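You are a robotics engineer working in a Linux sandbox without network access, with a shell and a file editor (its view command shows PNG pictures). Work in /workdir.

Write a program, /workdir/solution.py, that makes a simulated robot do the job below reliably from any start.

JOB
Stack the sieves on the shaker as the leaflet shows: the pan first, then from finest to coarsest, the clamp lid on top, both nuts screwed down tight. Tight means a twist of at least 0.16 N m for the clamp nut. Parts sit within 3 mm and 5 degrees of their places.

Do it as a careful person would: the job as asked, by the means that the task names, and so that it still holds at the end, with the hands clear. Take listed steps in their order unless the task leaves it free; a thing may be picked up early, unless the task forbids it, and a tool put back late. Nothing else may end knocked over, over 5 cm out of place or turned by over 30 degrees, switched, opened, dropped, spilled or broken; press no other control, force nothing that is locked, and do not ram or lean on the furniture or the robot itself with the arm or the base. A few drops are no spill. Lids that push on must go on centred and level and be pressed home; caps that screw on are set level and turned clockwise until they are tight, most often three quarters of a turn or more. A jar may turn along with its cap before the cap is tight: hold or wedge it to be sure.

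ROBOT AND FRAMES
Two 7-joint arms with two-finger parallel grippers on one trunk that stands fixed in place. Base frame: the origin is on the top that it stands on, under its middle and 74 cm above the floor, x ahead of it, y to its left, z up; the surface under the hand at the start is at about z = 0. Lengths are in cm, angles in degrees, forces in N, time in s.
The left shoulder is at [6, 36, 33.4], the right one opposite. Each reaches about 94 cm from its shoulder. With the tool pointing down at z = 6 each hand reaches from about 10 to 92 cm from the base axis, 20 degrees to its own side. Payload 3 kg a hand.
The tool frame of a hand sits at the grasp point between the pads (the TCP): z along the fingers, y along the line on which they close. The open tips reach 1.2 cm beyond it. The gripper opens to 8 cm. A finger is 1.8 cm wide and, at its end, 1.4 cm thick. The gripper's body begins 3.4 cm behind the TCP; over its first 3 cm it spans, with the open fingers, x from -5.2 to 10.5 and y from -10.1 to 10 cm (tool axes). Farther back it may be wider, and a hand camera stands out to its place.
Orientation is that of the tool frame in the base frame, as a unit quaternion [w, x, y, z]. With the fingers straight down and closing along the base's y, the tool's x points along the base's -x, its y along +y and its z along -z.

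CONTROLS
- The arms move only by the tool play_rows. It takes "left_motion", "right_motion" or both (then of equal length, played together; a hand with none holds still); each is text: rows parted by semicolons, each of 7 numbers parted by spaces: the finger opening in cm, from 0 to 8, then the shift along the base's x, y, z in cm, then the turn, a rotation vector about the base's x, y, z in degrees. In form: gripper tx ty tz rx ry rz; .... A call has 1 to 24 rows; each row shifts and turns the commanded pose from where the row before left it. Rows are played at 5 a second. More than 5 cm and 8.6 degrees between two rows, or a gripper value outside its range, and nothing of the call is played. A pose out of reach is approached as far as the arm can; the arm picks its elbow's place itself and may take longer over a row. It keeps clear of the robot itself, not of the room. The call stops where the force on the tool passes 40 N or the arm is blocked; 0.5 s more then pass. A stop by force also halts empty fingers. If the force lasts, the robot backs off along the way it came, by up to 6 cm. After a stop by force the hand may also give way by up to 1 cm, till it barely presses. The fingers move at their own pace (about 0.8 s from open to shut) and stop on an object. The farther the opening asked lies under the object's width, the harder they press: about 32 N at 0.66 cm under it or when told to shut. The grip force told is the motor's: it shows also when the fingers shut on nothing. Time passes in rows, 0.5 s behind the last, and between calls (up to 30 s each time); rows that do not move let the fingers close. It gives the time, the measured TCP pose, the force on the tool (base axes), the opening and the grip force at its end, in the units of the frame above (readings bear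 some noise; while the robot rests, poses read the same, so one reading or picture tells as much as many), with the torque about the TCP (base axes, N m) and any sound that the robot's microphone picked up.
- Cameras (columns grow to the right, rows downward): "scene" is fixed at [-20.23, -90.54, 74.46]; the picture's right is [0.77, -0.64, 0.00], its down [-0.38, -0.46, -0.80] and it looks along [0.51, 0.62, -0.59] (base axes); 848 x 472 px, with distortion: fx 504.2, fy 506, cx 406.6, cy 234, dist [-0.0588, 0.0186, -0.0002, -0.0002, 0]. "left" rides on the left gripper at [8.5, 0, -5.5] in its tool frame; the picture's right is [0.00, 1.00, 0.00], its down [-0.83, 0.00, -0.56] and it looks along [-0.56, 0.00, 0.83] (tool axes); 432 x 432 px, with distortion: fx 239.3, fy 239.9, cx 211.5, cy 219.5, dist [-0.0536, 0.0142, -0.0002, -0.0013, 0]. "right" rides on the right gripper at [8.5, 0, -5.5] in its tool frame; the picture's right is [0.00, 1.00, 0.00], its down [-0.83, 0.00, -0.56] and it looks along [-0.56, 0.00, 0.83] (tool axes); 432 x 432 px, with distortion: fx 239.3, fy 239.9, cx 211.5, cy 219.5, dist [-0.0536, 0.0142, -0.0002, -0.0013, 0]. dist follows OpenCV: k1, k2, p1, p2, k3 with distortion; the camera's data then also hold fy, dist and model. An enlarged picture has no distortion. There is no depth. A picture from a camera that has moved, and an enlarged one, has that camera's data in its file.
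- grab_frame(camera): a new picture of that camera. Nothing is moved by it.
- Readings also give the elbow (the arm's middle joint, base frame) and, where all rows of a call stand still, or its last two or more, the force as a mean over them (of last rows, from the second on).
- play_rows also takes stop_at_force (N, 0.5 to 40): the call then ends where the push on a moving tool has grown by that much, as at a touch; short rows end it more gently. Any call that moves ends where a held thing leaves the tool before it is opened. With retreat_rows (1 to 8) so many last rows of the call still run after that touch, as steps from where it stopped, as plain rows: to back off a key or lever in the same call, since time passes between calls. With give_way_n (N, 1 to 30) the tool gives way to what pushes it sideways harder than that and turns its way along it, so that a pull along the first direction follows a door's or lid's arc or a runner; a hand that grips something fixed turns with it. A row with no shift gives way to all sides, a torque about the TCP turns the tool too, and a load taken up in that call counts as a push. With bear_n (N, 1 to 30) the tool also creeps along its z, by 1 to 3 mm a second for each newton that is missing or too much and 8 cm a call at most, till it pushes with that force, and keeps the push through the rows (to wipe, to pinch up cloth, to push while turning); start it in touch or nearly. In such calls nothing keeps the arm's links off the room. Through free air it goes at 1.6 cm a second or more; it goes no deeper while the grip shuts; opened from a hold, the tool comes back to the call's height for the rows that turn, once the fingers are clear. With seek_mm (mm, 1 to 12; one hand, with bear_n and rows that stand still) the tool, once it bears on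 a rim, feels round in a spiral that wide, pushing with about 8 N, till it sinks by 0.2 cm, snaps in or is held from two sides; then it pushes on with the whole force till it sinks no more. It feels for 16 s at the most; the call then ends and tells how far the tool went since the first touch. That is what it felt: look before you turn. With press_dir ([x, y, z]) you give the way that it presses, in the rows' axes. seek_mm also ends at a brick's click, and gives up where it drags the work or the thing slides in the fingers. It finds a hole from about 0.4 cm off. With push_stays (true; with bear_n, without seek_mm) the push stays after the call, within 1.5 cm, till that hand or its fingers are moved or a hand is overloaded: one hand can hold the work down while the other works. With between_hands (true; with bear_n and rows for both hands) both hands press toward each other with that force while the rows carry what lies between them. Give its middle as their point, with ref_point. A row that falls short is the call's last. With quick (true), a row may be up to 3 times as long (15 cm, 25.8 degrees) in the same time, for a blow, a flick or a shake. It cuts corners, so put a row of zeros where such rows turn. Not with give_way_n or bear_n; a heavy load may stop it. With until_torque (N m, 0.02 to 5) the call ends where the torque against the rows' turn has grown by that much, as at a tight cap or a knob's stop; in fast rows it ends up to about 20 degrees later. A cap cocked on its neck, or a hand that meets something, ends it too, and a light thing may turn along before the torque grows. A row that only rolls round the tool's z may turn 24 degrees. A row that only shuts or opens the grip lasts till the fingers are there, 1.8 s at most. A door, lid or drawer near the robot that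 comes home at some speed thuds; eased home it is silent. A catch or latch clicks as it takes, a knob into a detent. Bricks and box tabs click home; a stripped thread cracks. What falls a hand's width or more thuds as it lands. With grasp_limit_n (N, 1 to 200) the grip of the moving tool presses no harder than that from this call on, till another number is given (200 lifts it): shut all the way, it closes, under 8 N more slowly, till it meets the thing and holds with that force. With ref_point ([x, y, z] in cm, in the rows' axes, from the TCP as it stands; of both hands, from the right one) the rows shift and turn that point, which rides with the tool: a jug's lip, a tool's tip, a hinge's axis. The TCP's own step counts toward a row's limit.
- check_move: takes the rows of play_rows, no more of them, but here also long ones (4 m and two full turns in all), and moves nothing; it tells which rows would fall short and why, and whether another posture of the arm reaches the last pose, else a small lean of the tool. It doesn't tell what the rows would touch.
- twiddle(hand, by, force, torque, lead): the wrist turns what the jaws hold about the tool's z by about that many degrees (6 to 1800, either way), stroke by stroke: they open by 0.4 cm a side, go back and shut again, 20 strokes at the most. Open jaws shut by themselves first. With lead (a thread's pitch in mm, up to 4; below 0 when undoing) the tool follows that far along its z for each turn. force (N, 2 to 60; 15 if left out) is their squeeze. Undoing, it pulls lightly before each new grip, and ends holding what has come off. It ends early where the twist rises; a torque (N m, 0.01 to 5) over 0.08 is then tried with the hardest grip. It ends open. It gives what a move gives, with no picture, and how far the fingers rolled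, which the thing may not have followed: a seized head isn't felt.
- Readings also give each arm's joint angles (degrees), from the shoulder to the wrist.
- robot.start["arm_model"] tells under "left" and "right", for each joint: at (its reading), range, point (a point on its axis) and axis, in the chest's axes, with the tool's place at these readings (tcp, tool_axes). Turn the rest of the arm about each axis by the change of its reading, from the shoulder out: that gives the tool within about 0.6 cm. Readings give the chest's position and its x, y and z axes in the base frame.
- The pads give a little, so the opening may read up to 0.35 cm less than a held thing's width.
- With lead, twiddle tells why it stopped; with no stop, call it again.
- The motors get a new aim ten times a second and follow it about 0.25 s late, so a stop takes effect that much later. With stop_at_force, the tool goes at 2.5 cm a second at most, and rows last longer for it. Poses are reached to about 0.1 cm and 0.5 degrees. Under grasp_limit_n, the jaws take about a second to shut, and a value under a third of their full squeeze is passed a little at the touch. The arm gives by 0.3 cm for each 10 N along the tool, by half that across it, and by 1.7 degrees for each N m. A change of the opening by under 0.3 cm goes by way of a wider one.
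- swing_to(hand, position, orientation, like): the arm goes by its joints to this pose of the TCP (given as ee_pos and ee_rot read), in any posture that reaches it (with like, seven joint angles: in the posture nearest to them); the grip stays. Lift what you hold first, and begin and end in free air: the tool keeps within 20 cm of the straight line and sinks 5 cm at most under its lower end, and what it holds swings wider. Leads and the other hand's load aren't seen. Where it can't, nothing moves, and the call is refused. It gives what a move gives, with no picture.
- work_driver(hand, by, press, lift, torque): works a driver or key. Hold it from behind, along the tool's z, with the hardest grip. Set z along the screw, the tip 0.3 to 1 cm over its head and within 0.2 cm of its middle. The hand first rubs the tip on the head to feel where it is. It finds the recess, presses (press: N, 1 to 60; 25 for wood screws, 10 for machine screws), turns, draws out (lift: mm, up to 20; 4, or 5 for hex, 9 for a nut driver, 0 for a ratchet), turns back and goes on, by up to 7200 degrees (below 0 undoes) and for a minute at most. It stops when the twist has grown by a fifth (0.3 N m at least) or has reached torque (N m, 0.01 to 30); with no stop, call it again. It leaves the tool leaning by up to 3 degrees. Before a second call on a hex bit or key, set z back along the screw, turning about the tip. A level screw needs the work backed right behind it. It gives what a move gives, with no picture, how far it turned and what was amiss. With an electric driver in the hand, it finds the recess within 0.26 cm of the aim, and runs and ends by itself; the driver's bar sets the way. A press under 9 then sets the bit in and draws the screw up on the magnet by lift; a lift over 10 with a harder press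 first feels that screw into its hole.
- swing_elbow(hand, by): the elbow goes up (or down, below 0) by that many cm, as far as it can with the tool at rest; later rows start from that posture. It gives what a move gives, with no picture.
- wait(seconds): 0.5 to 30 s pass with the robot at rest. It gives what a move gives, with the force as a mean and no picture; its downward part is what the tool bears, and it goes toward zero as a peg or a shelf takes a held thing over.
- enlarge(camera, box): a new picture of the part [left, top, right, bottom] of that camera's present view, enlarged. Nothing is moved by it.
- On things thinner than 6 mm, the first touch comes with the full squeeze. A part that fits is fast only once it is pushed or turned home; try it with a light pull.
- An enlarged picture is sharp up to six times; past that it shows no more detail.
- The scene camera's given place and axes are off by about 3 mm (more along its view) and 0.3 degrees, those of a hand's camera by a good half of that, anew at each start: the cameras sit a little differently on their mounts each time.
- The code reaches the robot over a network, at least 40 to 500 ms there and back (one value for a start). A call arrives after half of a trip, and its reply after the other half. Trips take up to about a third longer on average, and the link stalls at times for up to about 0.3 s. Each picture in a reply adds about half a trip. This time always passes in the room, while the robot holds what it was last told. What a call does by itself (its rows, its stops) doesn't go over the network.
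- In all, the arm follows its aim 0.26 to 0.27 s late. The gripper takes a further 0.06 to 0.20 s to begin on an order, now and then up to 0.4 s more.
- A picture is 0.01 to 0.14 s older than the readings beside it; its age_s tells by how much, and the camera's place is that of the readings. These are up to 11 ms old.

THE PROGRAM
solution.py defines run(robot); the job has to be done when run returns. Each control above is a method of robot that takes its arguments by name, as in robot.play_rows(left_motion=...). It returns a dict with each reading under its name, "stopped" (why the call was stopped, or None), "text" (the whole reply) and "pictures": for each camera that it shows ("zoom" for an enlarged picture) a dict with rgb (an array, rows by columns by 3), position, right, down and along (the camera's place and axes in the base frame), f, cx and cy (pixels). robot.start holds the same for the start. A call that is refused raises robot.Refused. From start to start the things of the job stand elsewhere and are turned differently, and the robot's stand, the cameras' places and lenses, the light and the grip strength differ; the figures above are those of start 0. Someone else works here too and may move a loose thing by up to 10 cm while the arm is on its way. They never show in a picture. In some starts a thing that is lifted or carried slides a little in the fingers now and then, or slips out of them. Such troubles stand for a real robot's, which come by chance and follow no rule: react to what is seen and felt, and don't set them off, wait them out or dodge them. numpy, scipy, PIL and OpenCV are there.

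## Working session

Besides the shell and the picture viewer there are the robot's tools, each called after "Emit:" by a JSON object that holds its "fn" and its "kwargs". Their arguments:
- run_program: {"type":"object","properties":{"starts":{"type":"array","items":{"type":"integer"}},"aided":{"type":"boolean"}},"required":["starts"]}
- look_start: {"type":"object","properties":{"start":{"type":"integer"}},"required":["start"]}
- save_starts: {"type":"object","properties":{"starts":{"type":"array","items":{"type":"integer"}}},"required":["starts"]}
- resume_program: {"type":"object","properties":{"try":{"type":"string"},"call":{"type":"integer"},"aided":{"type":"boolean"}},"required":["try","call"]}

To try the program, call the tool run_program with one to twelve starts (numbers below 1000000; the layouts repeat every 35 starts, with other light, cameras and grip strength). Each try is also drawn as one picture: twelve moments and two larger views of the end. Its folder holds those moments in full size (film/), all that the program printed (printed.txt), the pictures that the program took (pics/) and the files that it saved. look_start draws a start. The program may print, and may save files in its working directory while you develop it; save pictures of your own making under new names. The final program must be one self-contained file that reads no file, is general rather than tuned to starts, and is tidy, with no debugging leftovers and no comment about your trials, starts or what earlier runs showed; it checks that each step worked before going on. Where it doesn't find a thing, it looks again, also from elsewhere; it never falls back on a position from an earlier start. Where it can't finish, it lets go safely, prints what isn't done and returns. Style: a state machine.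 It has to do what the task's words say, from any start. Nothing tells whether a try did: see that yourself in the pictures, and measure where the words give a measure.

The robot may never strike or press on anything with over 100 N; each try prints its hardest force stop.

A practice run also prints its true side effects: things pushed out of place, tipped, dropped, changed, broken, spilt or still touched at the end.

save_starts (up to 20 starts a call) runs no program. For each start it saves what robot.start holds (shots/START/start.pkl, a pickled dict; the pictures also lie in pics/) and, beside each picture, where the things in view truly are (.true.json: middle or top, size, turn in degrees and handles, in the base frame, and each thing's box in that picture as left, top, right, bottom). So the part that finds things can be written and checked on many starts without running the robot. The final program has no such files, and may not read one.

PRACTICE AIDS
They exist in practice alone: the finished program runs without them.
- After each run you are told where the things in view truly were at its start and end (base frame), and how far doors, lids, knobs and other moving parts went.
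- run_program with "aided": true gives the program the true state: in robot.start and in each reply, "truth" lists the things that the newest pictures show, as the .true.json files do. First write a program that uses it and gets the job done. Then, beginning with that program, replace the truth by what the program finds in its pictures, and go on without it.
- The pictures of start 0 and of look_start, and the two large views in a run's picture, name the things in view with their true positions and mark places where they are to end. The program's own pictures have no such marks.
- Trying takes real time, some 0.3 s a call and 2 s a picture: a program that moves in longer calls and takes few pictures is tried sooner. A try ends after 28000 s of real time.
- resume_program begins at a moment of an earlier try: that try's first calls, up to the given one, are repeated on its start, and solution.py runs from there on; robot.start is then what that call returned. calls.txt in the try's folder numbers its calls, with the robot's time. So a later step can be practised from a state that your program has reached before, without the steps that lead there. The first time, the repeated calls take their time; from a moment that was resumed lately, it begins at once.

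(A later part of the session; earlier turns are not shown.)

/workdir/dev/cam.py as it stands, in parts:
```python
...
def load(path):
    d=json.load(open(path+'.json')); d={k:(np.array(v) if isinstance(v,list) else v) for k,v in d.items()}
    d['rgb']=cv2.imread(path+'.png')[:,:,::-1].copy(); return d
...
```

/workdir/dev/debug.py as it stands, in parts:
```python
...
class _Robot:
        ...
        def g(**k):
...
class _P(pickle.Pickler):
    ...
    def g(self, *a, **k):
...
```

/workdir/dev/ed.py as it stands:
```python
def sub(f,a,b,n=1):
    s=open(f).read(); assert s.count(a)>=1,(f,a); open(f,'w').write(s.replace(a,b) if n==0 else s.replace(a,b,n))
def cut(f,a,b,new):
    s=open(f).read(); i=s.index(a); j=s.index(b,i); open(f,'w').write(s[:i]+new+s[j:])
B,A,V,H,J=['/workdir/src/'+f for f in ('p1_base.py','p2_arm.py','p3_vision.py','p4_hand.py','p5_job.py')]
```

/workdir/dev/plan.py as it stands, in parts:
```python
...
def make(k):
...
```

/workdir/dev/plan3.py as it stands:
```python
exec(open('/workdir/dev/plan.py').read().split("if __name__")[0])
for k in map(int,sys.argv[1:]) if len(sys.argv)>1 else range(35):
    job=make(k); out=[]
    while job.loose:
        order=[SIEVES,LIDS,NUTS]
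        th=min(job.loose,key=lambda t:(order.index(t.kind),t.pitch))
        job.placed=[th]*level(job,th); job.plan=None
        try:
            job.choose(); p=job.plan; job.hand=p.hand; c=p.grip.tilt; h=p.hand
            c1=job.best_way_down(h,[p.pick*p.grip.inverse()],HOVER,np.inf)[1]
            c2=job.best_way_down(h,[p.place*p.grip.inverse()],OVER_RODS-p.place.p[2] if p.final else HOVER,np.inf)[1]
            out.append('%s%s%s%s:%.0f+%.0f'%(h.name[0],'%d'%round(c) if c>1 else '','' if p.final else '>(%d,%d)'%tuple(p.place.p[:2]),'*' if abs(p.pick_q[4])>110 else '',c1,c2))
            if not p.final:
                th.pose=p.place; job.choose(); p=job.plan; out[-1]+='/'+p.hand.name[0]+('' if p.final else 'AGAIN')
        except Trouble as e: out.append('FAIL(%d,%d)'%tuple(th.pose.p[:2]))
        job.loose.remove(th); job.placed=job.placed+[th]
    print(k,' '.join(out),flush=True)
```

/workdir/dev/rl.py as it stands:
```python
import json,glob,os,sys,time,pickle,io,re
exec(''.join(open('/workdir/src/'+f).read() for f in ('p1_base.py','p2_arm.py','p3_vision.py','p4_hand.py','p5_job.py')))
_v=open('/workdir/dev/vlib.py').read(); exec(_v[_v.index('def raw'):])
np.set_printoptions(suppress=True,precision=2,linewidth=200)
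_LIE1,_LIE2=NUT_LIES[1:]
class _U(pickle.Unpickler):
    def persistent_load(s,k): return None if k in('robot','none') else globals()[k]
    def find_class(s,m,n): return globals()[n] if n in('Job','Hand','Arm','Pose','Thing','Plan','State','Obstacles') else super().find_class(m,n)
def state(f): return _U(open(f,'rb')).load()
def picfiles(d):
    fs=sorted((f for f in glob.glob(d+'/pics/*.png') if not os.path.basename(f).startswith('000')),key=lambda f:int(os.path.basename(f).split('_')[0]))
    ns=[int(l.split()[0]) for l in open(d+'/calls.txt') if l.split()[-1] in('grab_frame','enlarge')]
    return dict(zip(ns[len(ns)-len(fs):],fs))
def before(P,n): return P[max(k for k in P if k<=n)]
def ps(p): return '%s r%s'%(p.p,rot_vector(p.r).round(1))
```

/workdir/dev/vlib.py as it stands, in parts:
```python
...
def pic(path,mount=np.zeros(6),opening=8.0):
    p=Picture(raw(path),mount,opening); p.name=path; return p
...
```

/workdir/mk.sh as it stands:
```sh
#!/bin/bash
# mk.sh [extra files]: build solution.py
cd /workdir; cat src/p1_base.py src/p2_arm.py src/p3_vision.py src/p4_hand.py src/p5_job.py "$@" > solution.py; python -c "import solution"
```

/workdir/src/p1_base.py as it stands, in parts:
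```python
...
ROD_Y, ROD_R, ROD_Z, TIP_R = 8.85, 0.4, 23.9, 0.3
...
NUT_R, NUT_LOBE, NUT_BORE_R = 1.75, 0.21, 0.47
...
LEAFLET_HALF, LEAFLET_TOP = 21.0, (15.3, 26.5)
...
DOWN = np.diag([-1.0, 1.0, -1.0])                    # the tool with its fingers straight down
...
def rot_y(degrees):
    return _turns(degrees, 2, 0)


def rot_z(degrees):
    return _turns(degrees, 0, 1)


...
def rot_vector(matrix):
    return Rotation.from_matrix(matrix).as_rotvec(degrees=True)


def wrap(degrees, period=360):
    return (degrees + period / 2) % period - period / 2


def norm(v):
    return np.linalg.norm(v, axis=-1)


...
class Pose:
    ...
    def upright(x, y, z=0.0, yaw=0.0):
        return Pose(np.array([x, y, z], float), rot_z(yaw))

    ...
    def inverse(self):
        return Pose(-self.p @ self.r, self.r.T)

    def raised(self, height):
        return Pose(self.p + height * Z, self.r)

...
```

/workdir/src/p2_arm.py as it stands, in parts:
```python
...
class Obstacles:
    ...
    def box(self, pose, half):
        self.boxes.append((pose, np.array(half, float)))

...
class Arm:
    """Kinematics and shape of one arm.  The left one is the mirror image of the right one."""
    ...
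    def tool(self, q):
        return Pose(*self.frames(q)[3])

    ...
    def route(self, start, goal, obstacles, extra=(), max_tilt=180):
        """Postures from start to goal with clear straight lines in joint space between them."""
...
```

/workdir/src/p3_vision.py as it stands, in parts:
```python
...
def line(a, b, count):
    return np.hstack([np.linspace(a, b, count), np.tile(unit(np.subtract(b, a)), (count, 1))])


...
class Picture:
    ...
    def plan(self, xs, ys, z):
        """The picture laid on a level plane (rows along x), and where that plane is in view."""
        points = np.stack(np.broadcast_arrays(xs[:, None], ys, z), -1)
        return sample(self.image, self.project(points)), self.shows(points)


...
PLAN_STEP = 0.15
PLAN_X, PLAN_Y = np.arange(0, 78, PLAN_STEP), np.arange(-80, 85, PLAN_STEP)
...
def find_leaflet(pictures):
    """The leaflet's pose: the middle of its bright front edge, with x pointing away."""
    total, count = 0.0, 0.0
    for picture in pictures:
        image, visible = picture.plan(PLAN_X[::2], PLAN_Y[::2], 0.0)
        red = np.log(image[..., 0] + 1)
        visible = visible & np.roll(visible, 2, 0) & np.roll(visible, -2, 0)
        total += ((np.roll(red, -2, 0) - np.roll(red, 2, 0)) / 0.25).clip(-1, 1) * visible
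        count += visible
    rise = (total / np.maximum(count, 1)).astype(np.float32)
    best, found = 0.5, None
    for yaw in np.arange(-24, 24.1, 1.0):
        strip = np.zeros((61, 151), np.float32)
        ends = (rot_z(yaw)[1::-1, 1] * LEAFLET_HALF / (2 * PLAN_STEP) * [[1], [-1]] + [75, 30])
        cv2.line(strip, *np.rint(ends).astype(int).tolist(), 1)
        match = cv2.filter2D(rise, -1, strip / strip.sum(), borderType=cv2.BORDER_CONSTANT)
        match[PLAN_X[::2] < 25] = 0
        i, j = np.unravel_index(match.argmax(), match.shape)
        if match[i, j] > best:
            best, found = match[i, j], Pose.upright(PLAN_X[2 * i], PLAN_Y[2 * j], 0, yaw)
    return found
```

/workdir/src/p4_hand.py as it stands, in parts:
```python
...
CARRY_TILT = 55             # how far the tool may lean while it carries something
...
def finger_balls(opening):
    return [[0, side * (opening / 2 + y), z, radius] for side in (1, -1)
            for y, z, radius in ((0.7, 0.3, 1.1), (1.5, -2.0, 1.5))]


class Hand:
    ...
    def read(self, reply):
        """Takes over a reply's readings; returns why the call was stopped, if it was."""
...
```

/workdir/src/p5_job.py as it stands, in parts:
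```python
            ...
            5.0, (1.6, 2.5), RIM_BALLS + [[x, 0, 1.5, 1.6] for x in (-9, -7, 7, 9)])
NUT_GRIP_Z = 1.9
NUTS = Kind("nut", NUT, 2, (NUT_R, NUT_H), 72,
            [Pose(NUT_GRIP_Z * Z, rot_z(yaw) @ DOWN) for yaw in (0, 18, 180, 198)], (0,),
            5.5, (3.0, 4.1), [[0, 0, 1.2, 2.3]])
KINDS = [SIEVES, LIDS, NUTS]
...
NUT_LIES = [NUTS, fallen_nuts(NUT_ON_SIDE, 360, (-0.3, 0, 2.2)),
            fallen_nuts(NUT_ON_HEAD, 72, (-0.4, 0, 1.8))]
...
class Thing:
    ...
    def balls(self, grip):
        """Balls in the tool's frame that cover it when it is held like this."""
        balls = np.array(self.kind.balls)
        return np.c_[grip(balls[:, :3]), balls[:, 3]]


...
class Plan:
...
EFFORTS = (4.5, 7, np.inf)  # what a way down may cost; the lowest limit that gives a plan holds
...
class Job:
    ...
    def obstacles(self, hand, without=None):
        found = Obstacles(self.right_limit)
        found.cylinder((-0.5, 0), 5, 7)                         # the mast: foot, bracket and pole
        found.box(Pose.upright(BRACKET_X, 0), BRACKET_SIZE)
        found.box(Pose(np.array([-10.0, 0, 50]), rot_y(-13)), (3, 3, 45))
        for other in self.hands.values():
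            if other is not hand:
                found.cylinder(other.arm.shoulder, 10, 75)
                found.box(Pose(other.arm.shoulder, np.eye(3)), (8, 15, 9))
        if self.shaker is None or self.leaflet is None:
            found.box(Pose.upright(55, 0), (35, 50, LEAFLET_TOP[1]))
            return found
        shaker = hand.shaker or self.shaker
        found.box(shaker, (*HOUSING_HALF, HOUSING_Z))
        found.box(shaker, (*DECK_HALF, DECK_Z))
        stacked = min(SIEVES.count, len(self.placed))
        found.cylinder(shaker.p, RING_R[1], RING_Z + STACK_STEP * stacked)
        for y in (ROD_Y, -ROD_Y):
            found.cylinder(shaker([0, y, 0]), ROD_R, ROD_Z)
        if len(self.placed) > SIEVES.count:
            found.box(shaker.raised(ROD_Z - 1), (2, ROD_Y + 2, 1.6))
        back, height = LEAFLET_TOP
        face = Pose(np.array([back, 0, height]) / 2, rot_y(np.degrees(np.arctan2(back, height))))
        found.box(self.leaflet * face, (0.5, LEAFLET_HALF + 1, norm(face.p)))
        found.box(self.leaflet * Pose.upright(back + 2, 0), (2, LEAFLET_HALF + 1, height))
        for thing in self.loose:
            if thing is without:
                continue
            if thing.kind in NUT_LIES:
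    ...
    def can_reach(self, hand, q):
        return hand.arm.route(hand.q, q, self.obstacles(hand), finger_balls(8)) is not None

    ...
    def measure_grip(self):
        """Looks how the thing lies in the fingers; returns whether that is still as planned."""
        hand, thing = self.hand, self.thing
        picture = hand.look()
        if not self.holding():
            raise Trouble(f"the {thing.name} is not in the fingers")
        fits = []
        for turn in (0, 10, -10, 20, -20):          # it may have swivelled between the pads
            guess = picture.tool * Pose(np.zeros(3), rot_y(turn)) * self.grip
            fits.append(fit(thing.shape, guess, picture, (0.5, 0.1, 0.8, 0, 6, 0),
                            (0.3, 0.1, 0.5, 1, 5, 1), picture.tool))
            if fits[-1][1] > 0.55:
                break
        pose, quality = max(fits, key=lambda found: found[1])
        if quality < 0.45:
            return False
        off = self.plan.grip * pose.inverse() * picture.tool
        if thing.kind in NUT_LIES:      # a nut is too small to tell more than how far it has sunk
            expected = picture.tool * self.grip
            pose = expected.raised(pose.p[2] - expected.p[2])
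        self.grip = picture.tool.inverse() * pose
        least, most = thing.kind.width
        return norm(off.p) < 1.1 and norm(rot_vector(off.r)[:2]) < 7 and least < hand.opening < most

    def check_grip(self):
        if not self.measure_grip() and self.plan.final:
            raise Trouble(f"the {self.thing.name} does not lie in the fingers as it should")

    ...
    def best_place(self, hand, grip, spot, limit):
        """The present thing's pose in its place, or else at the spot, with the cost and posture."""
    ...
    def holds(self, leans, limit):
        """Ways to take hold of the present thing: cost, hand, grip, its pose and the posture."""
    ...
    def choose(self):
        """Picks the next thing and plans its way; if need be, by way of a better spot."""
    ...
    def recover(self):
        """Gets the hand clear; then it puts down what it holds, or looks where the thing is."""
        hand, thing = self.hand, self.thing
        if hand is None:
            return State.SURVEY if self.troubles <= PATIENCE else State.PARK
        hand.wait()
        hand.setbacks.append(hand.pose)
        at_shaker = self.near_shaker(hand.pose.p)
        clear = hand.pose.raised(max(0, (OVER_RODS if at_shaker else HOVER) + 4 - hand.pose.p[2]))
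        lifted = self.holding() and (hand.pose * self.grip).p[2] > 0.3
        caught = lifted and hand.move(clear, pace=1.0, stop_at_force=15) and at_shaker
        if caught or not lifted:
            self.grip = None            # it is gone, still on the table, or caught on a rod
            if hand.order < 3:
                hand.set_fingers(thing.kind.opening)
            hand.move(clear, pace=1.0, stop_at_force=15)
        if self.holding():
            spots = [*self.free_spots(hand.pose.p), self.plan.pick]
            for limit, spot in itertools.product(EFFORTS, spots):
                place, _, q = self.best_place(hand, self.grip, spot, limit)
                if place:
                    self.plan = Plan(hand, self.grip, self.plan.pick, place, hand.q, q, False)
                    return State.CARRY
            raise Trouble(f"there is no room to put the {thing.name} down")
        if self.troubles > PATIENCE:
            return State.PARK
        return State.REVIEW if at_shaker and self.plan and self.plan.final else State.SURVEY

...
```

View /workdir/v.png

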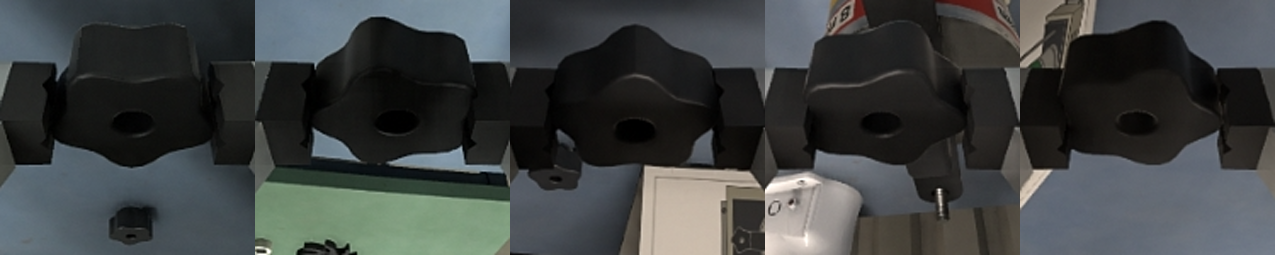

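```bash
cd /workdir && grep -n 'leaflet' runs/045_start111/log.txt | cut -c1-250; sed -n '575,576p' runs/045_start111/log.txt | cut -c1-500; grep -n '^   #46[4-9]\|^   #47[01]' runs/045_start111/log.txt | cut -c1-150; ls runs/045_start111 runs/045_start111/film | head -30 | tr '\n' ' '
```

```text
22:  shaker [29.83 20.24  0.  ] r[0. 0. 0.] leaflet [77.7 43.9  0. ] r[0. 0. 0.] [('pan', array([15.75,  3.07,  0.  ])), ('pan', array([27.5 , 44.26,  0.  ])), ('pan', array([ 14.34, -17.26,   0.  ])), ('pan', array([ 31.75, -27.55,   0.  ])), ('lid'
179:  shaker [29.83 20.24  0.  ] r[0. 0. 0.] leaflet [77.7 43.9  0. ] r[0. 0. 0.] [('pan', array([27.52, 44.11,  0.  ])), ('pan', array([ 14.39, -17.32,   0.  ])), ('lid', array([49.45, 47.83,  0.  ])), ('nut', array([ 30.85, -15.42,   0.  ])), ('pan
   #464 781s play_rows r {'stop_at_force': 6} p[52.04, 11.9, 8.58] F[0.6, -0.3, 0.6] T[0.0, 0.01, -0.01] w3.53 q[26, 42, 23, 100, -22, 43, -41] ['head pan, tilt: [10.9, 65.1]', "stopped in row 2 (right hand): the force on the tool changed by as much as was asked; the commanded pose now lies on the row's line, as far along as the tool got"]
        err [ 0.09 -0.06  4.64] [-0.05  0.21  0.24]
575:   #464 781s play_rows r {'stop_at_force': 6} p[52.04, 11.9, 8.58] F[0.6, -0.3, 0.6] T[0.0, 0.01, -0.01] w3.53 q[26, 42, 23, 100, -22, 43, -41] ['
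579:   #466 786s play_rows r {'stop_at_force': 15} p[52.08, 11.93, 13.14] F[-0.2, -0.4, 0.1] T[0.03, -0.02, 0.02] w3.53 q[24, 37, 24, 100, -20, 48, -4
582:   #467 788s swing_to r  p[52.04, 16.02, 10.91] F[-1.2, 0.3, -0.5] T[0.0, -0.01, 0.0] w3.53 q[19, 48, 36, 90, -34, 52, -53] ['head pan, tilt: [10.
590:   #470 794s play_rows r {'stop_at_force': 6} p[51.95, 16.05, 3.93] F[-0.1, 0.5, 0.2] T[-0.02, -0.06, 0.03] w3.53 q[22, 55, 32, 88, -36, 48, -52] 
592:   #471 797s play_rows r {'stop_at_force': 4} p[51.98, 15.76, 2.02] F[-0.5, 0.2, 0.7] T[0.0, 0.01, -0.03] w3.53 q[22, 57, 31, 88, -37, 46, -52] ['
runs/045_start111: calls.txt film film.png log.txt pics printed.txt solution.py st_0000_survey.pkl st_0026_calibrate.pkl st_0083_inspect.pkl st_0108_approach.pkl st_0108_choose.pkl st_0117_grasp.pkl st_0128_carry.pkl st_0133_seat.pkl st_0147_release.pkl st_0150_check.pkl st_0153_approach.pkl st_0153_choose.pkl st_0162_grasp.pkl st_0173_carry.pkl st_0174_recover.pkl st_0177_survey.pkl st_0203_calibrate.pkl st_0203_inspect.pkl st_0223_approach.pkl st_0223_choose.pkl st_0227_grasp.pkl st_0239_carry.pkl 
```

View /workdir/runs/045_start111/film.png

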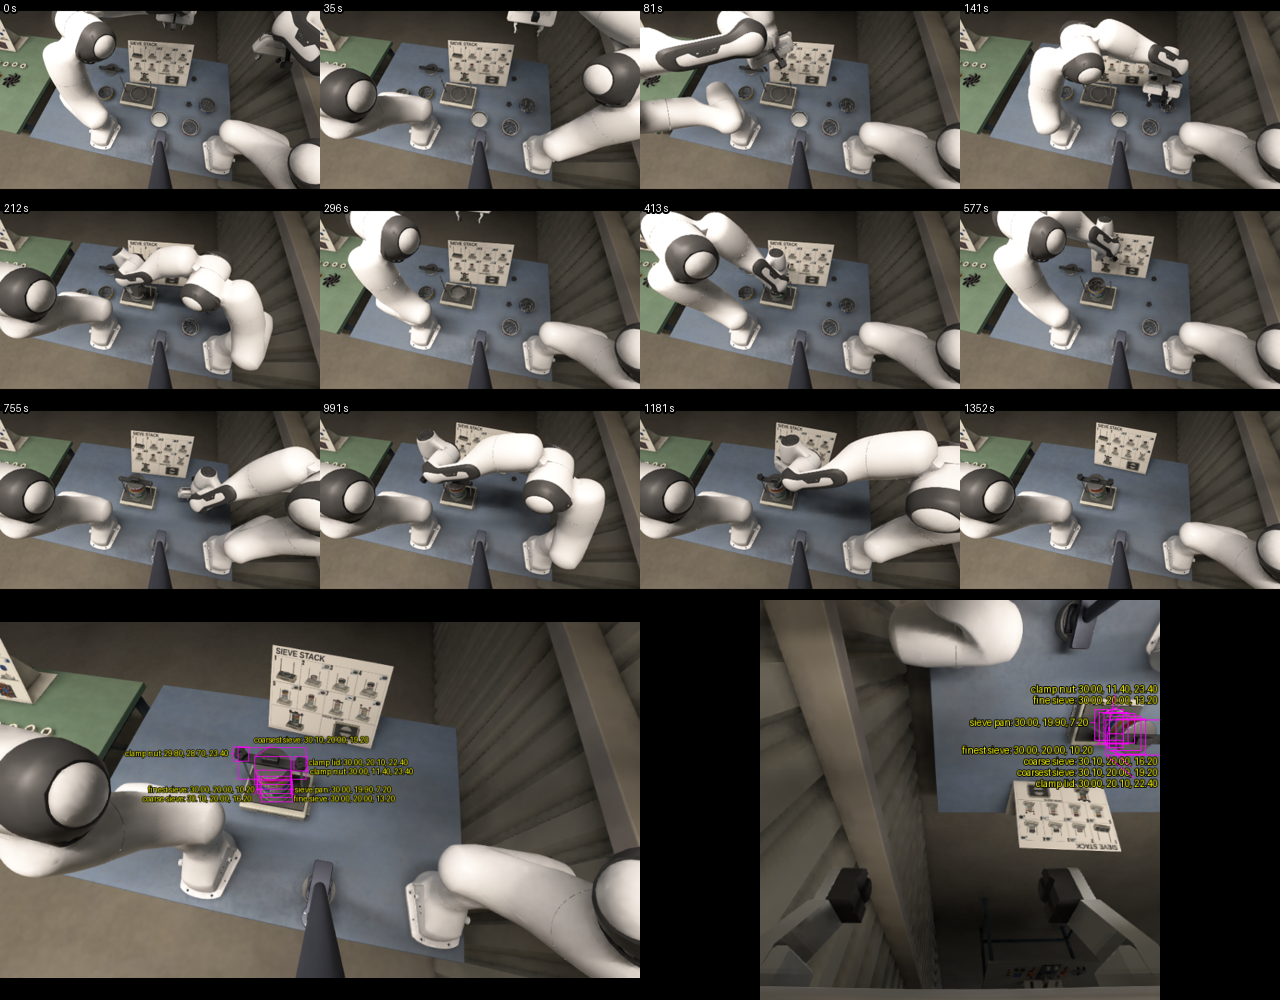

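```bash
cd /workdir && ls shots | wc -l && cat > /tmp/lf.py <<'E'
exec(open('dev/rl.py').read())
T={}
for d in glob.glob('shots/*'):
    k=int(os.path.basename(d))
    for f in glob.glob(d+'/**/*.true.json',recursive=True):
        t=json.load(open(f)); t=t if isinstance(t,list) else t.get('things',t)
        for o in t:
            if 'leaflet' in str(o.get('name',o)): T[k%35]=o
print(len(T), T.get(6))
pickle.dump(T,open('/tmp/leaf_truth.pkl','wb'))
E
python /tmp/lf.py; grep -h -m1 -o 'leaflet \[[^]]*\] r\[[^]]*\]' runs/0[2-4]*/log.txt | wc -l;  grep -m1 -o 'leaflet \[ *7[0-9][^]]*\] r\[[^]]*\]' runs/*/log.txt
```

```text
35
32 {'name': 'leaflet', 'centre': [52.6, 9.7, 13.3], 'size': [42.0, 19.3, 26.5], 'yaw': -84.0, 'tilt': 0, 'foot_top_z': [0.0, 26.5], 'box': [84, -5, 436, 165]}
95
runs/045_start111/log.txt:leaflet [77.7 43.9  0. ] r[0. 0. 0.]
```

```bash
cd /workdir && cat > /tmp/lf2.py <<'E'
exec(open('dev/rl.py').read())
T=pickle.load(open('/tmp/leaf_truth.pkl','rb'))
def maps(pictures):
    total, count = 0.0, 0.0
    for picture in pictures:
        image, visible = picture.plan(PLAN_X[::2], PLAN_Y[::2], 0.0)
        red = np.log(image[..., 0] + 1)
        visible = visible[4:] & visible[2:-2] & visible[:-4]
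        total += ((red[4:] - red[:-4]) / 0.25).clip(-1, 1) * visible
        count += visible
    rise = np.pad(total / np.maximum(count, 1), ((2,2),(0,0))).astype(np.float32)
    out=[]
    for yaw in np.arange(-24, 24.1, 1.0):
        strip = np.zeros((61, 151), np.float32)
        ends = (rot_z(yaw)[1::-1, 1] * LEAFLET_HALF / (2 * PLAN_STEP) * [[1], [-1]] + [75, 30])
        cv2.line(strip, *np.rint(ends).astype(int).tolist(), 1)
        match = cv2.filter2D(rise, -1, strip / strip.sum(), borderType=cv2.BORDER_CONSTANT)
        match[PLAN_X[::2] < 25] = 0
        out.append(match)
    return np.array(out)
X,Y=PLAN_X[::2],PLAN_Y[::2]
res=[]
for d in sorted(glob.glob('runs/04[1-5]*')):
    if not os.path.exists(d+'/st_0000_survey.pkl'): continue
    k=int(d.split('start')[1]); t=T.get(k%35)
    P=picfiles(d); fs=[f for n,f in sorted(P.items()) if 'zoom' not in f][:4]
    M=maps([pic(f) for f in fs]); a,i,j=np.unravel_index(M.argmax(),M.shape); best=M.max()
    far=(abs(X[:,None]-X[i])>5)|(abs(Y-Y[j])>25); M2=M*far; a2,i2,j2=np.unravel_index(M2.argmax(),M.shape)
    e=None
    if t:
        yaw=t['yaw']+90; c=np.array(t['centre'][:2])-rot_z(yaw)[:2,0]*9.65; e=np.r_[X[i]-c[0],Y[j]-c[1],a-24-yaw].round(1)
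    res.append((best-M2.max(),k,round(float(best),2),round(float(M2.max()),2),(round(X[i2]),round(Y[j2])),e))
res.sort(key=lambda r:r[0]); print(len(res))
for r in res[:8]: print(r[1:])
E=np.array([r[5] for r in res if r[5] is not None]); print(E.min(0),E.max(0), min(r[2] for r in res), max(r[3] for r in res))
E
python /tmp/lf2.py
```

```text
60
(61, 0.98, 0.81, (26, 8), array([ 0. , -0.3,  0. ]))
(26, 0.99, 0.8, (25, 8), array([-0.3,  0. ,  0. ]))
(39, 0.99, 0.78, (44, 20), array([-0.3,  0.3, -1. ]))
(74, 0.98, 0.76, (45, 20), array([0. , 0.3, 0. ]))
(35, 0.98, 0.66, (25, -16), array([ 0.1, -0.3, -1. ]))
(50, 0.98, 0.66, (45, 17), array([ 0.2, -0. ,  0. ]))
(34, 0.99, 0.63, (45, -3), None)
(29, 1.0, 0.62, (26, 6), array([-0.1,  0.1,  0. ]))
[-0.4 -0.8 -1. ] [0.4 0.9 1. ] 0.88 0.81
```

```bash
cd /workdir && python - <<'E'
exec(open('dev/ed.py').read())
cut(V,"        visible = visible & np.roll(visible, 2, 0)","    for yaw in np.arange(-24","""        visible = visible[4:] & visible[2:-2] & visible[:-4]
        total += ((red[4:] - red[:-4]) / 0.25).clip(-1, 1) * visible
        count += visible
    rise = np.pad(total / np.maximum(count, 1), ((2, 2), (0, 0))).astype(np.float32)
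    best, found = 0.7, None
""")
cut(J,"        fits = []\n        for turn in (0, 10","    def check_grip",'''        # Between the pads it may have swivelled, and a nut may have rolled onto other lobes.
        fits, rolls = [], (0, 18, -18, 36) if thing.kind is NUTS else (0,)
        for swivel, roll in itertools.product((0, 10, -10, 20, -20), rolls):
            grip = Pose(np.zeros(3), rot_y(swivel)) * self.grip * Pose.upright(0, 0, 0, roll)
            fits.append(fit(thing.shape, picture.tool * grip, picture, (0.5, 0.1, 0.8, 0, 6, 0),
                            (0.3, 0.1, 0.5, 1, 5, 1), picture.tool))
            if fits[-1][1] > 0.55:
                break
        pose, quality = max(fits, key=lambda found: found[1])
        if quality < 0.45:
            return False
        off = self.plan.grip * pose.inverse() * picture.tool
        as_planned = (norm(off.p) < 1.1 and norm(rot_vector(off.r)[:2]) < 7
                      and thing.kind.width[0] < hand.opening < thing.kind.width[1])
        if thing.kind in NUT_LIES:      # a nut is too small to tell more than how far it has sunk
            expected = picture.tool * self.grip
            pose = expected.raised(pose.p[2] - expected.p[2] if as_planned else 0)
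        self.grip = picture.tool.inverse() * pose
        return as_planned

''')
E
grep -c "'by': -180" runs/04[1-5]*/log.txt | grep -v ':0' | head
cat > /tmp/ng.py <<'E'
exec(open('dev/rl.py').read())
_f=fit; L=[]
def fit(*a,**k):
    r=_f(*a,**k); L.append(r); return r
rows=[]
for d in sorted(glob.glob('runs/04[345]*')):
    P=picfiles(d); txt=open(d+'/log.txt').read()
    for f in sorted(glob.glob(d+'/st_*start_nut*')+glob.glob(d+'/st_*carry*')+glob.glob(d+'/st_*recover*')[:1]+glob.glob(d+'/st_*set_down*')):
        job,name,n=state(f)
        if job.thing is None or job.thing.kind is not NUTS or job.grip is None or n not in P or job.plan.grip.tilt>1: continue
        h=job.hand; p=pic(P[n],h.mount,h.opening); h.look=lambda p=p:p
        if name=='recover': job.grip=job.plan.grip
        L.clear(); t=time.time(); ok=job.measure_grip(); pose,q=max(L,key=lambda r:r[1]); g=p.tool.inverse()*pose
        yaw=round(wrap(job.plan.grip.yaw-180))
        rows.append((yaw,h.opening,*g.p,g.tilt,wrap(g.yaw-job.plan.grip.yaw,72),q,len(L),ok))
        if len(L)>1 or not ok or q<0.6: print(d,n,name,np.array(rows[-1],float))
R=np.array(rows,float)
for y in np.unique(R[:,0]):
    r=R[R[:,0]==y]; print(y,len(r),'\n  med',np.median(r,0),'\n  min',r.min(0),'\n  max',r.max(0))
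E
python /tmp/ng.py 2>&1 | tail -40
```

```text
runs/043_start75 383 recover [-180.      3.59    0.17   -0.09    1.86    0.18   17.82    0.54   20.      1.  ]
runs/045_start111 463 set_down [-180.      3.53    0.1    -0.2     1.99    0.98   18.39    0.83    3.      1.  ]
runs/045_start111 469 set_down [-180.      3.53    0.1    -0.2     1.99    0.89   18.5     0.9     3.      1.  ]
-180.0 30 
  med [-180.      3.74   -0.03   -0.02    1.88    0.47    0.06    0.83    1.      1.  ] 
  min [-180.      3.53   -0.19   -0.2     1.8     0.04   -0.15    0.54    1.      1.  ] 
  max [-180.      3.78    0.17    0.03    2.03    1.75   18.5     0.93   20.      1.  ]
-162.0 50 
  med [-162.      3.54   -0.04   -0.2     1.95    0.67    0.06    0.85    1.      1.  ] 
  min [-162.      3.49   -0.4    -0.23    1.78    0.01   -0.51    0.73    1.      1.  ] 
  max [-162.      3.57    0.26   -0.16    2.45    2.11    0.43    0.93    1.      1.  ]
0.0 29 
  med [ 0.    3.74  0.   -0.01  1.92  1.03  0.09  0.81  1.    1.  ] 
  min [ 0.    3.68 -0.18 -0.17  1.66  0.02 -0.8   0.67  1.    1.  ] 
  max [0.   3.77 0.17 0.12 2.1  2.39 0.78 0.91 1.   1.  ]
18.0 36 
  med [18.    3.54 -0.02  0.17  1.92  0.74 -0.1   0.83  1.    1.  ] 
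  min [18.    3.5  -0.15  0.15  1.74  0.09 -0.66  0.72  1.    1.  ] 
  max [18.    3.59  0.17  0.22  2.22  1.8   0.46  0.94  1.    1.  ]
```

```bash
cd /workdir && python - <<'E'
exec(open('dev/ed.py').read())
sub(J if 'NUT_GRIP_Z = 1.9' in open(J).read() else H,"""            [Pose(NUT_GRIP_Z * Z, rot_z(yaw) @ DOWN) for yaw in (0, 18, 180, 198)], (0,),
            5.5,""","""            [Pose(np.array([0, y, NUT_GRIP_Z]), rot_z(yaw) @ DOWN)      # on two lobes, or on three
             for yaw, y in ((0, 0), (180, 0), (18, 0.18), (198, -0.18))], (0,),
            5.5,""")
sub(J,"""            for limit, spot in itertools.product(EFFORTS, spots):
                place, _, q = self.best_place(hand, self.grip, spot, limit)
                if place:
                    self.plan = Plan(hand, self.grip, self.plan.pick""","""            for grip, limit, spot in itertools.product((self.grip, self.plan.grip), EFFORTS, spots):
                place, _, q = self.best_place(hand, grip, spot, limit)
                if place:
                    self.plan = Plan(hand, grip, self.plan.pick""")
E
ls runs/045_start111/film runs/045_start111/pics | head -24 | tr '\n' ' '; cat runs/045_start111/pics/000_scene.json; python -c "
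import cv2,glob
for f in sorted(glob.glob('/workdir/runs/045_start111/film/*.png')): print(f[-20:],cv2.imread(f).shape)"
```

```text
runs/045_start111/film: 00_0s.png 01_35s.png 02_81s.png 03_141s.png 04_212s.png 05_296s.png 06_413s.png 07_577s.png 08_755s.png 09_991s.png 10_1181s.png 11_1352s.png  runs/045_start111/pics: 000_left.json 000_left.png 000_right.json 000_right.png 000_scene.json 000_scene.png 006_left.json 006_left.png 007_zoom.json {"position": [-10.05, 1.15, 89.08], "right": [0.1886, -0.9821, 0.0], "down": [-0.8907, -0.171, -0.4211], "along": [0.4136, 0.0794, -0.907], "f": 364.1, "cx": 406.6, "cy": 234.0, "fy": 365.4, "dist": [-0.0588, 0.0186, -0.0002, -0.0002, 0], "model": "radial", "age_s": 0.042}rt111/film/00_0s.png (400, 640, 3)
t111/film/01_35s.png (400, 640, 3)
t111/film/02_81s.png (400, 640, 3)
111/film/03_141s.png (400, 640, 3)
111/film/04_212s.png (400, 640, 3)
111/film/05_296s.png (400, 640, 3)
111/film/06_413s.png (400, 640, 3)
111/film/07_577s.png (400, 640, 3)
111/film/08_755s.png (400, 640, 3)
111/film/09_991s.png (400, 640, 3)
11/film/10_1181s.png (400, 640, 3)
11/film/11_1352s.png (400, 640, 3)
```

```bash
cd /workdir && cat > dev/leafcheck.py <<'E'
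"""Shift of the leaflet between the first and the last film frames (pixels of the 640 px frame)."""
import sys,glob,json,pickle,re,cv2,numpy as np
T=pickle.load(open('/tmp/leaf_truth.pkl','rb'))
for d in sorted(sum((glob.glob(a) for a in sys.argv[1:]),[])):
    fs=sorted(glob.glob(d+'/film/*.png')); k=int(d.split('start')[1]); t=T.get(k%35)
    if not t or len(fs)<12: print(d[5:],'no truth',end=' | '); continue
    c=json.load(open(d+'/pics/000_scene.json')); a=np.radians(t['yaw']+90); ex=np.array([np.cos(a),np.sin(a),0]); ey=np.array([-np.sin(a),np.cos(a),0])
    o=np.r_[t['centre'][:2],0]-9.65*ex; up=15.3*ex+[0,0,26.5]
    P=np.array([o+ey*y+up*s for y,s in((-20,.05),(20,.05),(20,.95),(-20,.95))])-c['position']
    v=P@np.array([c['right'],c['down'],c['along']]).T; n=v[:,:2]/v[:,2:]; n*=1+c['dist'][0]*(n**2).sum(1,keepdims=True)
    s=640/848; px=(n*[c['f'],c['fy']]+[c['cx'],c['cy']])*s+[0,(400-472*s)/2]
    m=np.zeros((400,640),np.uint8); cv2.fillConvexPoly(m,px.astype(np.int32),255); m[:30]=0
    last=cv2.imread(fs[-1],0); best=(0,None)
    for f in fs[:4]:
        im=cv2.imread(f,0); pts=cv2.goodFeaturesToTrack(im,80,.05,4,mask=m)
        if pts is None: continue
        q,ok,err=cv2.calcOpticalFlowPyrLK(im,last,pts,None,winSize=(11,11),maxLevel=1); dd=np.linalg.norm(q-pts,axis=-1).ravel()
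        still=((dd<0.4)&(err.ravel()<12)).sum()
        if still>=best[0]: best=(still,len(dd))
    print(d[5:],'%d/%s'%best,'' if best[1] and best[0]>0.4*best[1] else 'CHECK',end=' | ')
print()
E
cp /tmp/leaf_truth.pkl dev/; sed -i "s#/tmp/leaf_truth.pkl#/workdir/dev/leaf_truth.pkl#" dev/leafcheck.py; python dev/leafcheck.py 'runs/04[345]*' | fold -w 200
```

```text
043_start36 3/80 CHECK | 043_start38 59/80  | 043_start46 14/57 CHECK | 043_start48 73/80  | 043_start60 78/80  | 043_start64 80/80  | 043_start65 70/80  | 043_start72 52/78  | 043_start74 69/71  | 04
3_start75 53/80  | 043_start80 15/71 CHECK | 043_start87 78/80  | 044_start50 79/80  | 044_start56 0/66 CHECK | 044_start61 44/80  | 044_start66 56/80  | 044_start67 68/80  | 044_start73 2/80 CHECK | 
044_start76 54/80  | 044_start78 45/72  | 044_start82 no truth | 044_start95 51/51  | 044_start98 78/80  | 044_start99 38/80  | 045_start101 51/80  | 045_start106 66/80  | 045_start107 52/77  | 045_st
art108 70/80  | 045_start111 0/64 CHECK | 045_start116 38/80  | 045_start117 no truth | 045_start130 62/80  | 045_start133 40/80  | 045_start134 68/80  | 045_start137 63/80  | 045_start165 7/62 CHECK 
| 
```

```bash
cd /workdir && cat > dev/ends.py <<'E'
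"""First (median of the early frames) and last film frame of each run, side by side."""
import sys,glob,cv2,numpy as np
ims=[]
for d in sorted(sum((glob.glob(a) for a in sys.argv[1:]),[])):
    fs=sorted(glob.glob(d+'/film/*.png')); a=cv2.imread(fs[0]); b=cv2.imread(fs[-1])
    g=np.dstack([cv2.cvtColor(b,6),cv2.cvtColor(b,6),cv2.cvtColor(a,6)])[22:300,100:540].copy()
    cv2.putText(g,d[5:],(3,270),0,.5,(0,255,255),1); ims.append(g)
while len(ims)%3: ims.append(ims[0]*0)
cv2.imwrite('v.png',np.vstack([np.hstack(ims[i:i+3]) for i in range(0,len(ims),3)]))
E
python dev/ends.py runs/043_start36 runs/043_start46 runs/043_start80 runs/044_start56 runs/044_start73 runs/045_start165 runs/045_start111 runs/044_start82 runs/045_start117
```

```text
(no output)
```

View /workdir/v.png

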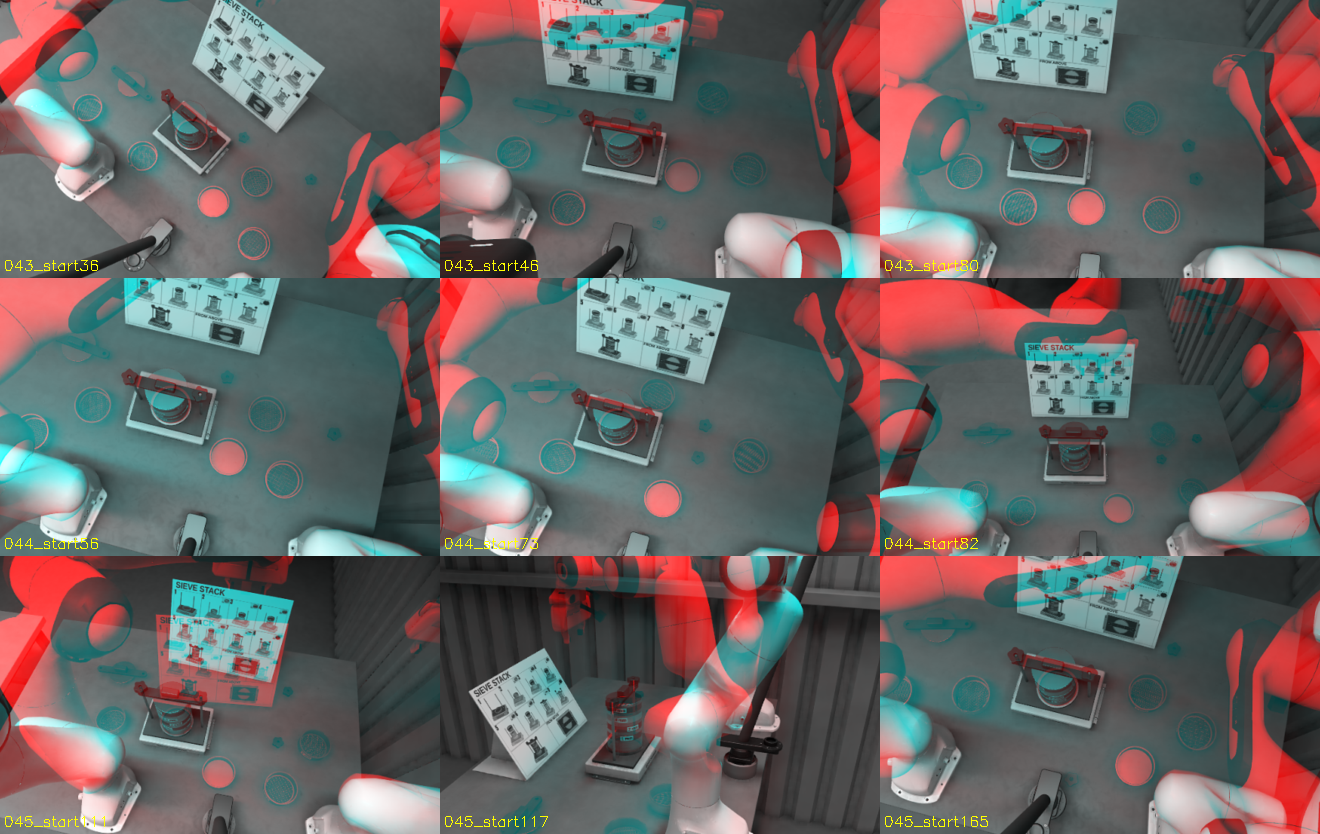

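```bash
cd /workdir && cat > /tmp/lf3.py <<'E'
exec(open('dev/rl.py').read())
E=[];n=0
T=pickle.load(open('dev/leaf_truth.pkl','rb'))
for d in sorted(glob.glob('runs/0[0-4]*')):
    if not os.path.exists(d+'/st_0000_survey.pkl') or not os.path.isdir(d+'/pics'): continue
    k=int(d.split('start')[1]); t=T.get(k%35)
    try: P=picfiles(d); fs=[f for n,f in sorted(P.items()) if 'zoom' not in f][:4]; L=find_leaflet([pic(f) for f in fs])
    except Exception as e: print(d,e); continue
    if L is None: print(d,'none'); continue
    if t:
        yaw=t['yaw']+90; c=np.array(t['centre'][:2])-rot_z(yaw)[:2,0]*9.65; e=np.r_[L.p[:2]-c,L.yaw-yaw]; E.append(e)
        if abs(e).max()>1.5: print(d,e)
    else: n+=1; assert 40<L.p[0]<62,(d,L.p)
E=np.array(E); print(len(E),n,E.min(0),E.max(0))
_f=fit; L=[]
def fit(*a,**k):
    r=_f(*a,**k); L.append(r); return r
d='runs/045_start134'; P=picfiles(d); job,name,n=state(d+'/st_0454_recover.pkl'); job.grip=job.plan.grip
h=job.hand; p=pic(P[n],h.mount,h.opening); h.look=lambda p=p:p
print(job.measure_grip(),[(round(r[1],2),round(r[0].tilt)) for r in L],job.grip.p)
E
python /tmp/lf3.py 2>&1 | tail; grep -n -B12 -A6 'fell short' runs/045_start133/log.txt | grep -v 'err \[' | cut -c1-330 | tail -14
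```

```text
82 6 [-0.4  -0.79 -1.  ] [0.45 0.93 1.  ]
True [(np.float64(0.43), 2), (np.float64(0.37), 0), (np.float64(0.8), 2)] [0.   0.   1.86]
32-   refused swing_to [26.1 20.2 54.7] [ 47.  16.  39.  71. -31. 104. -37.] it found no way there; nothing moved
33-   #57 64s swing_to r  p[30.73, 17.92, 62.23] F[0.1, -1.0, -0.1] T[0.0, 0.0, -0.02] w8.01 q[46, 31, 53, 38, -42, 124, -16] 
34-   refused swing_to [27.2 20.2 59.2] [ 45.  23.  49.  55. -37. 114. -26.] it found no way there; nothing moved
35-   #58 65s swing_to r  p[29.39, 18.95, 61.49] F[-0.1, 0.4, 0.0] T[0.01, -0.05, 0.02] w8.01 q[45, 29, 54, 43, -42, 121, -19] 
36-   refused swing_to [28.2 19.6 60.5] [ 45.  26.  50.  50. -38. 117. -23.] it found no way there; nothing moved
37-   #59 67s play_rows r {'stop_at_force': 15} p[28.83, 19.4, 60.93] F[-0.1, 0.6, 0.8] T[0.01, 0.0, 0.0] w8.01 q[45, 28, 54, 46, -42, 120, -20] ['right hand out of reach, approached as far as the arm can: row 2 (row 2: the arm would meet the other arm; short by 0.7 cm and 2.0 degrees)']
39-   refused swing_to [27.2 20.2 59.2] [ 45.  23.  49.  55. -37. 114. -26.] it found no way there; nothing moved
40-   #60 68s play_rows r {'stop_at_force': 15} p[28.83, 19.39, 60.94] F[0.6, 0.8, 0.5] T[0.03, -0.02, -0.05] w8.01 q[45, 28, 54, 46, -42, 120, -20] ['right hand out of reach, approached as far as the arm can: row 1 (row 1: the arm would meet the other arm; short by 1.3 cm and 4.0 degrees)']
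42:  !! calibrate Trouble('the right hand did not get through: it fell short')
43-RECOVER begins after call 60
44-   #62 70s play_rows r {'stop_at_force': 15} p[28.83, 19.39, 60.94] F[-0.2, -0.6, -0.5] T[-0.01, 0.02, -0.04] w8.01 q[45, 28, 54, 46, -42, 120, -20] 
46-SURVEY begins after call 62
47-   #63 71s swing_to r  p[36.54, -11.52, 74.69] F[0.0, 0.5, -0.6] T[-0.07, -0.01, 0.0] w8.01 q[20, -1, 29, 53, -20, 135, -10] 
48-   #64 73s swing_to r  p[18.16, -36.03, 81.55] F[0.6, 0.1, -0.3] T[0.0, 0.02, 0.0] w8.01 q[0, -30, 0, 60, 0, 150, 0] 
```

```bash
cd /workdir && python - <<'E'
exec(open('dev/ed.py').read())
sub(J,"""                found.box(Pose(other.arm.shoulder, np.eye(3)), (8, 15, 9))
""","""                found.box(Pose(other.arm.shoulder, np.eye(3)), (8, 15, 9))
                found.box(other.arm.tool(Arm.PARKED).raised(12), (10, 11, 14))
""")
E
./mk.sh dev/debug.py && rm -f log.txt; (OMP_NUM_THREADS=1 python dev/plan3.py $(seq 0 17) > /tmp/p_a.txt 2>&1 &) ; OMP_NUM_THREADS=1 timeout 560 python dev/plan3.py $(seq 18 34) > /tmp/p_b.txt 2>&1; sleep 25; cat /tmp/p_a.txt /tmp/p_b.txt | wc -l;  cat /tmp/p_a.txt /tmp/p_b.txt | grep -E 'FAIL|AGAIN|Error|^25 ' | cut -c1-170
```

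```text
35
11 l:0+2 l35>(24,-16):3+1/l r:0+1 r22:2+3 l:2+1 l:3+1 l>(20,-16):4+2/l r22>(44,-8):5+3/rAGAIN
25 l22:1+4 l35>(52,-36):3+4/r l:1+1 l35>(32,32):3+1/r l:3+1 l:1+1 r22>(52,-32):4+2/r l35>(20,-16):8+5/l
```

```bash
cd /workdir && cat > /tmp/p11.py <<'E'
exec(open('/workdir/dev/plan.py').read().split("if __name__")[0])
job=make(11)
print(job.shaker.p,ps(job.leaflet),[(t.name,t.pose.p) for t in job.loose])
nuts=[t for t in job.loose if t.kind is NUTS]; th=nuts[1]; job.loose=[th]; job.placed=[th]*7; job.plan=None
job.choose(); p=job.plan; print(ps(p.place),p.final,p.hand.name); job.hand=p.hand; th.pose=p.place
for lim in (7,np.inf):
    for cost,hand,grip,pick,q in job.holds((0,),lim):
        pl,c,pq=job.best_place(hand,grip,None,lim)
        extra=[*finger_balls(0),*th.balls(grip)]; ob=job.obstacles(hand,without=th)
        print(lim,round(cost,1),hand.name,grip.p,q.round(),round(c,1),None if pq is None else (pq.round(),hand.arm.route(q,pq,ob,extra,CARRY_TILT) is not None,job.can_reach(hand,q)))
job.choose(); p=job.plan; print(ps(p.place),p.final,p.hand.name)
E
python /tmp/p11.py
```

```text
Traceback (most recent call last):
  File "/tmp/p11.py", line 3, in <module>
    print(job.shaker.p,ps(job.leaflet),[(t.name,t.pose.p) for t in job.loose])
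                       ^^
NameError: name 'ps' is not defined
```

```bash
cd /workdir && sed -i '1a ps=lambda p:"%s %s"%(p.p.round(1),round(p.yaw))' /tmp/p11.py && python /tmp/p11.py
```

```text
[30.  5.  0.] [50.4 14.8  0. ] 3 [('pan', array([ 26.2, -13.3,   0. ])), ('sieve with wires 1.6 mm apart', array([23.5, 38.4,  0. ])), ('sieve with wires 3.0 mm apart', array([ 54.1, -18.5,   0. ])), ('sieve with wires 5.6 mm apart', array([10. , 17.9,  0. ])), ('sieve with wires 10.5 mm apart', array([ 32.2, -32.7,   0. ])), ('lid', array([40.7, 34.5,  0. ])), ('nut', array([11. , -9.1,  0. ])), ('nut', array([44.4,  3.4,  0. ]))]
[44. -8.  0.] -160 False right
7 6.0 right [0.  0.2 1.9] [ -20.   20.   52.  141.  -33.   30. -158.] inf None
inf 7.7 right [0.  0.  1.9] [ -32.   29.   63.  140.  -47.   36. -131.] 1.4 (array([ 53., -22.,   1., 149.,   0.,  53., -47.]), True, True)
inf 6.0 right [0.  0.2 1.9] [ -20.   20.   52.  141.  -33.   30. -158.] inf None
[ 44. -16.   0.] 20 False right
```

```bash
cd /workdir && python - <<'E'
exec(open('dev/ed.py').read())
sub(J,"(2, ROD_Y + 2, 1.6)","(NUT_R, ROD_Y + NUT_R, 1.6)")
E
./mk.sh dev/debug.py && rm -f log.txt; (OMP_NUM_THREADS=1 python dev/plan3.py $(seq 0 17) > /tmp/p_a.txt 2>&1 &) ; OMP_NUM_THREADS=1 timeout 560 python dev/plan3.py $(seq 18 34) > /tmp/p_b.txt 2>&1; sleep 25; cat /tmp/p_a.txt /tmp/p_b.txt | wc -l;  cat /tmp/p_a.txt /tmp/p_b.txt | grep -E 'FAIL|AGAIN|Error|^25 |^11 ' | cut -c1-170; cat /tmp/p_a.txt /tmp/p_b.txt | grep -o '>' | wc -l
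```

```text
35
11 l:0+2 l35>(24,-16):3+1/l r:0+1 r22:2+3 l:2+1 l:3+1 l:4+2 r22>(44,-8):5+3/r
25 l22:1+4 l35>(52,-36):3+4/r l:1+1 l35>(32,32):3+1/r l:3+1 l:1+1 r22>(52,-32):4+2/r l35>(20,-16):8+5/l
31
```

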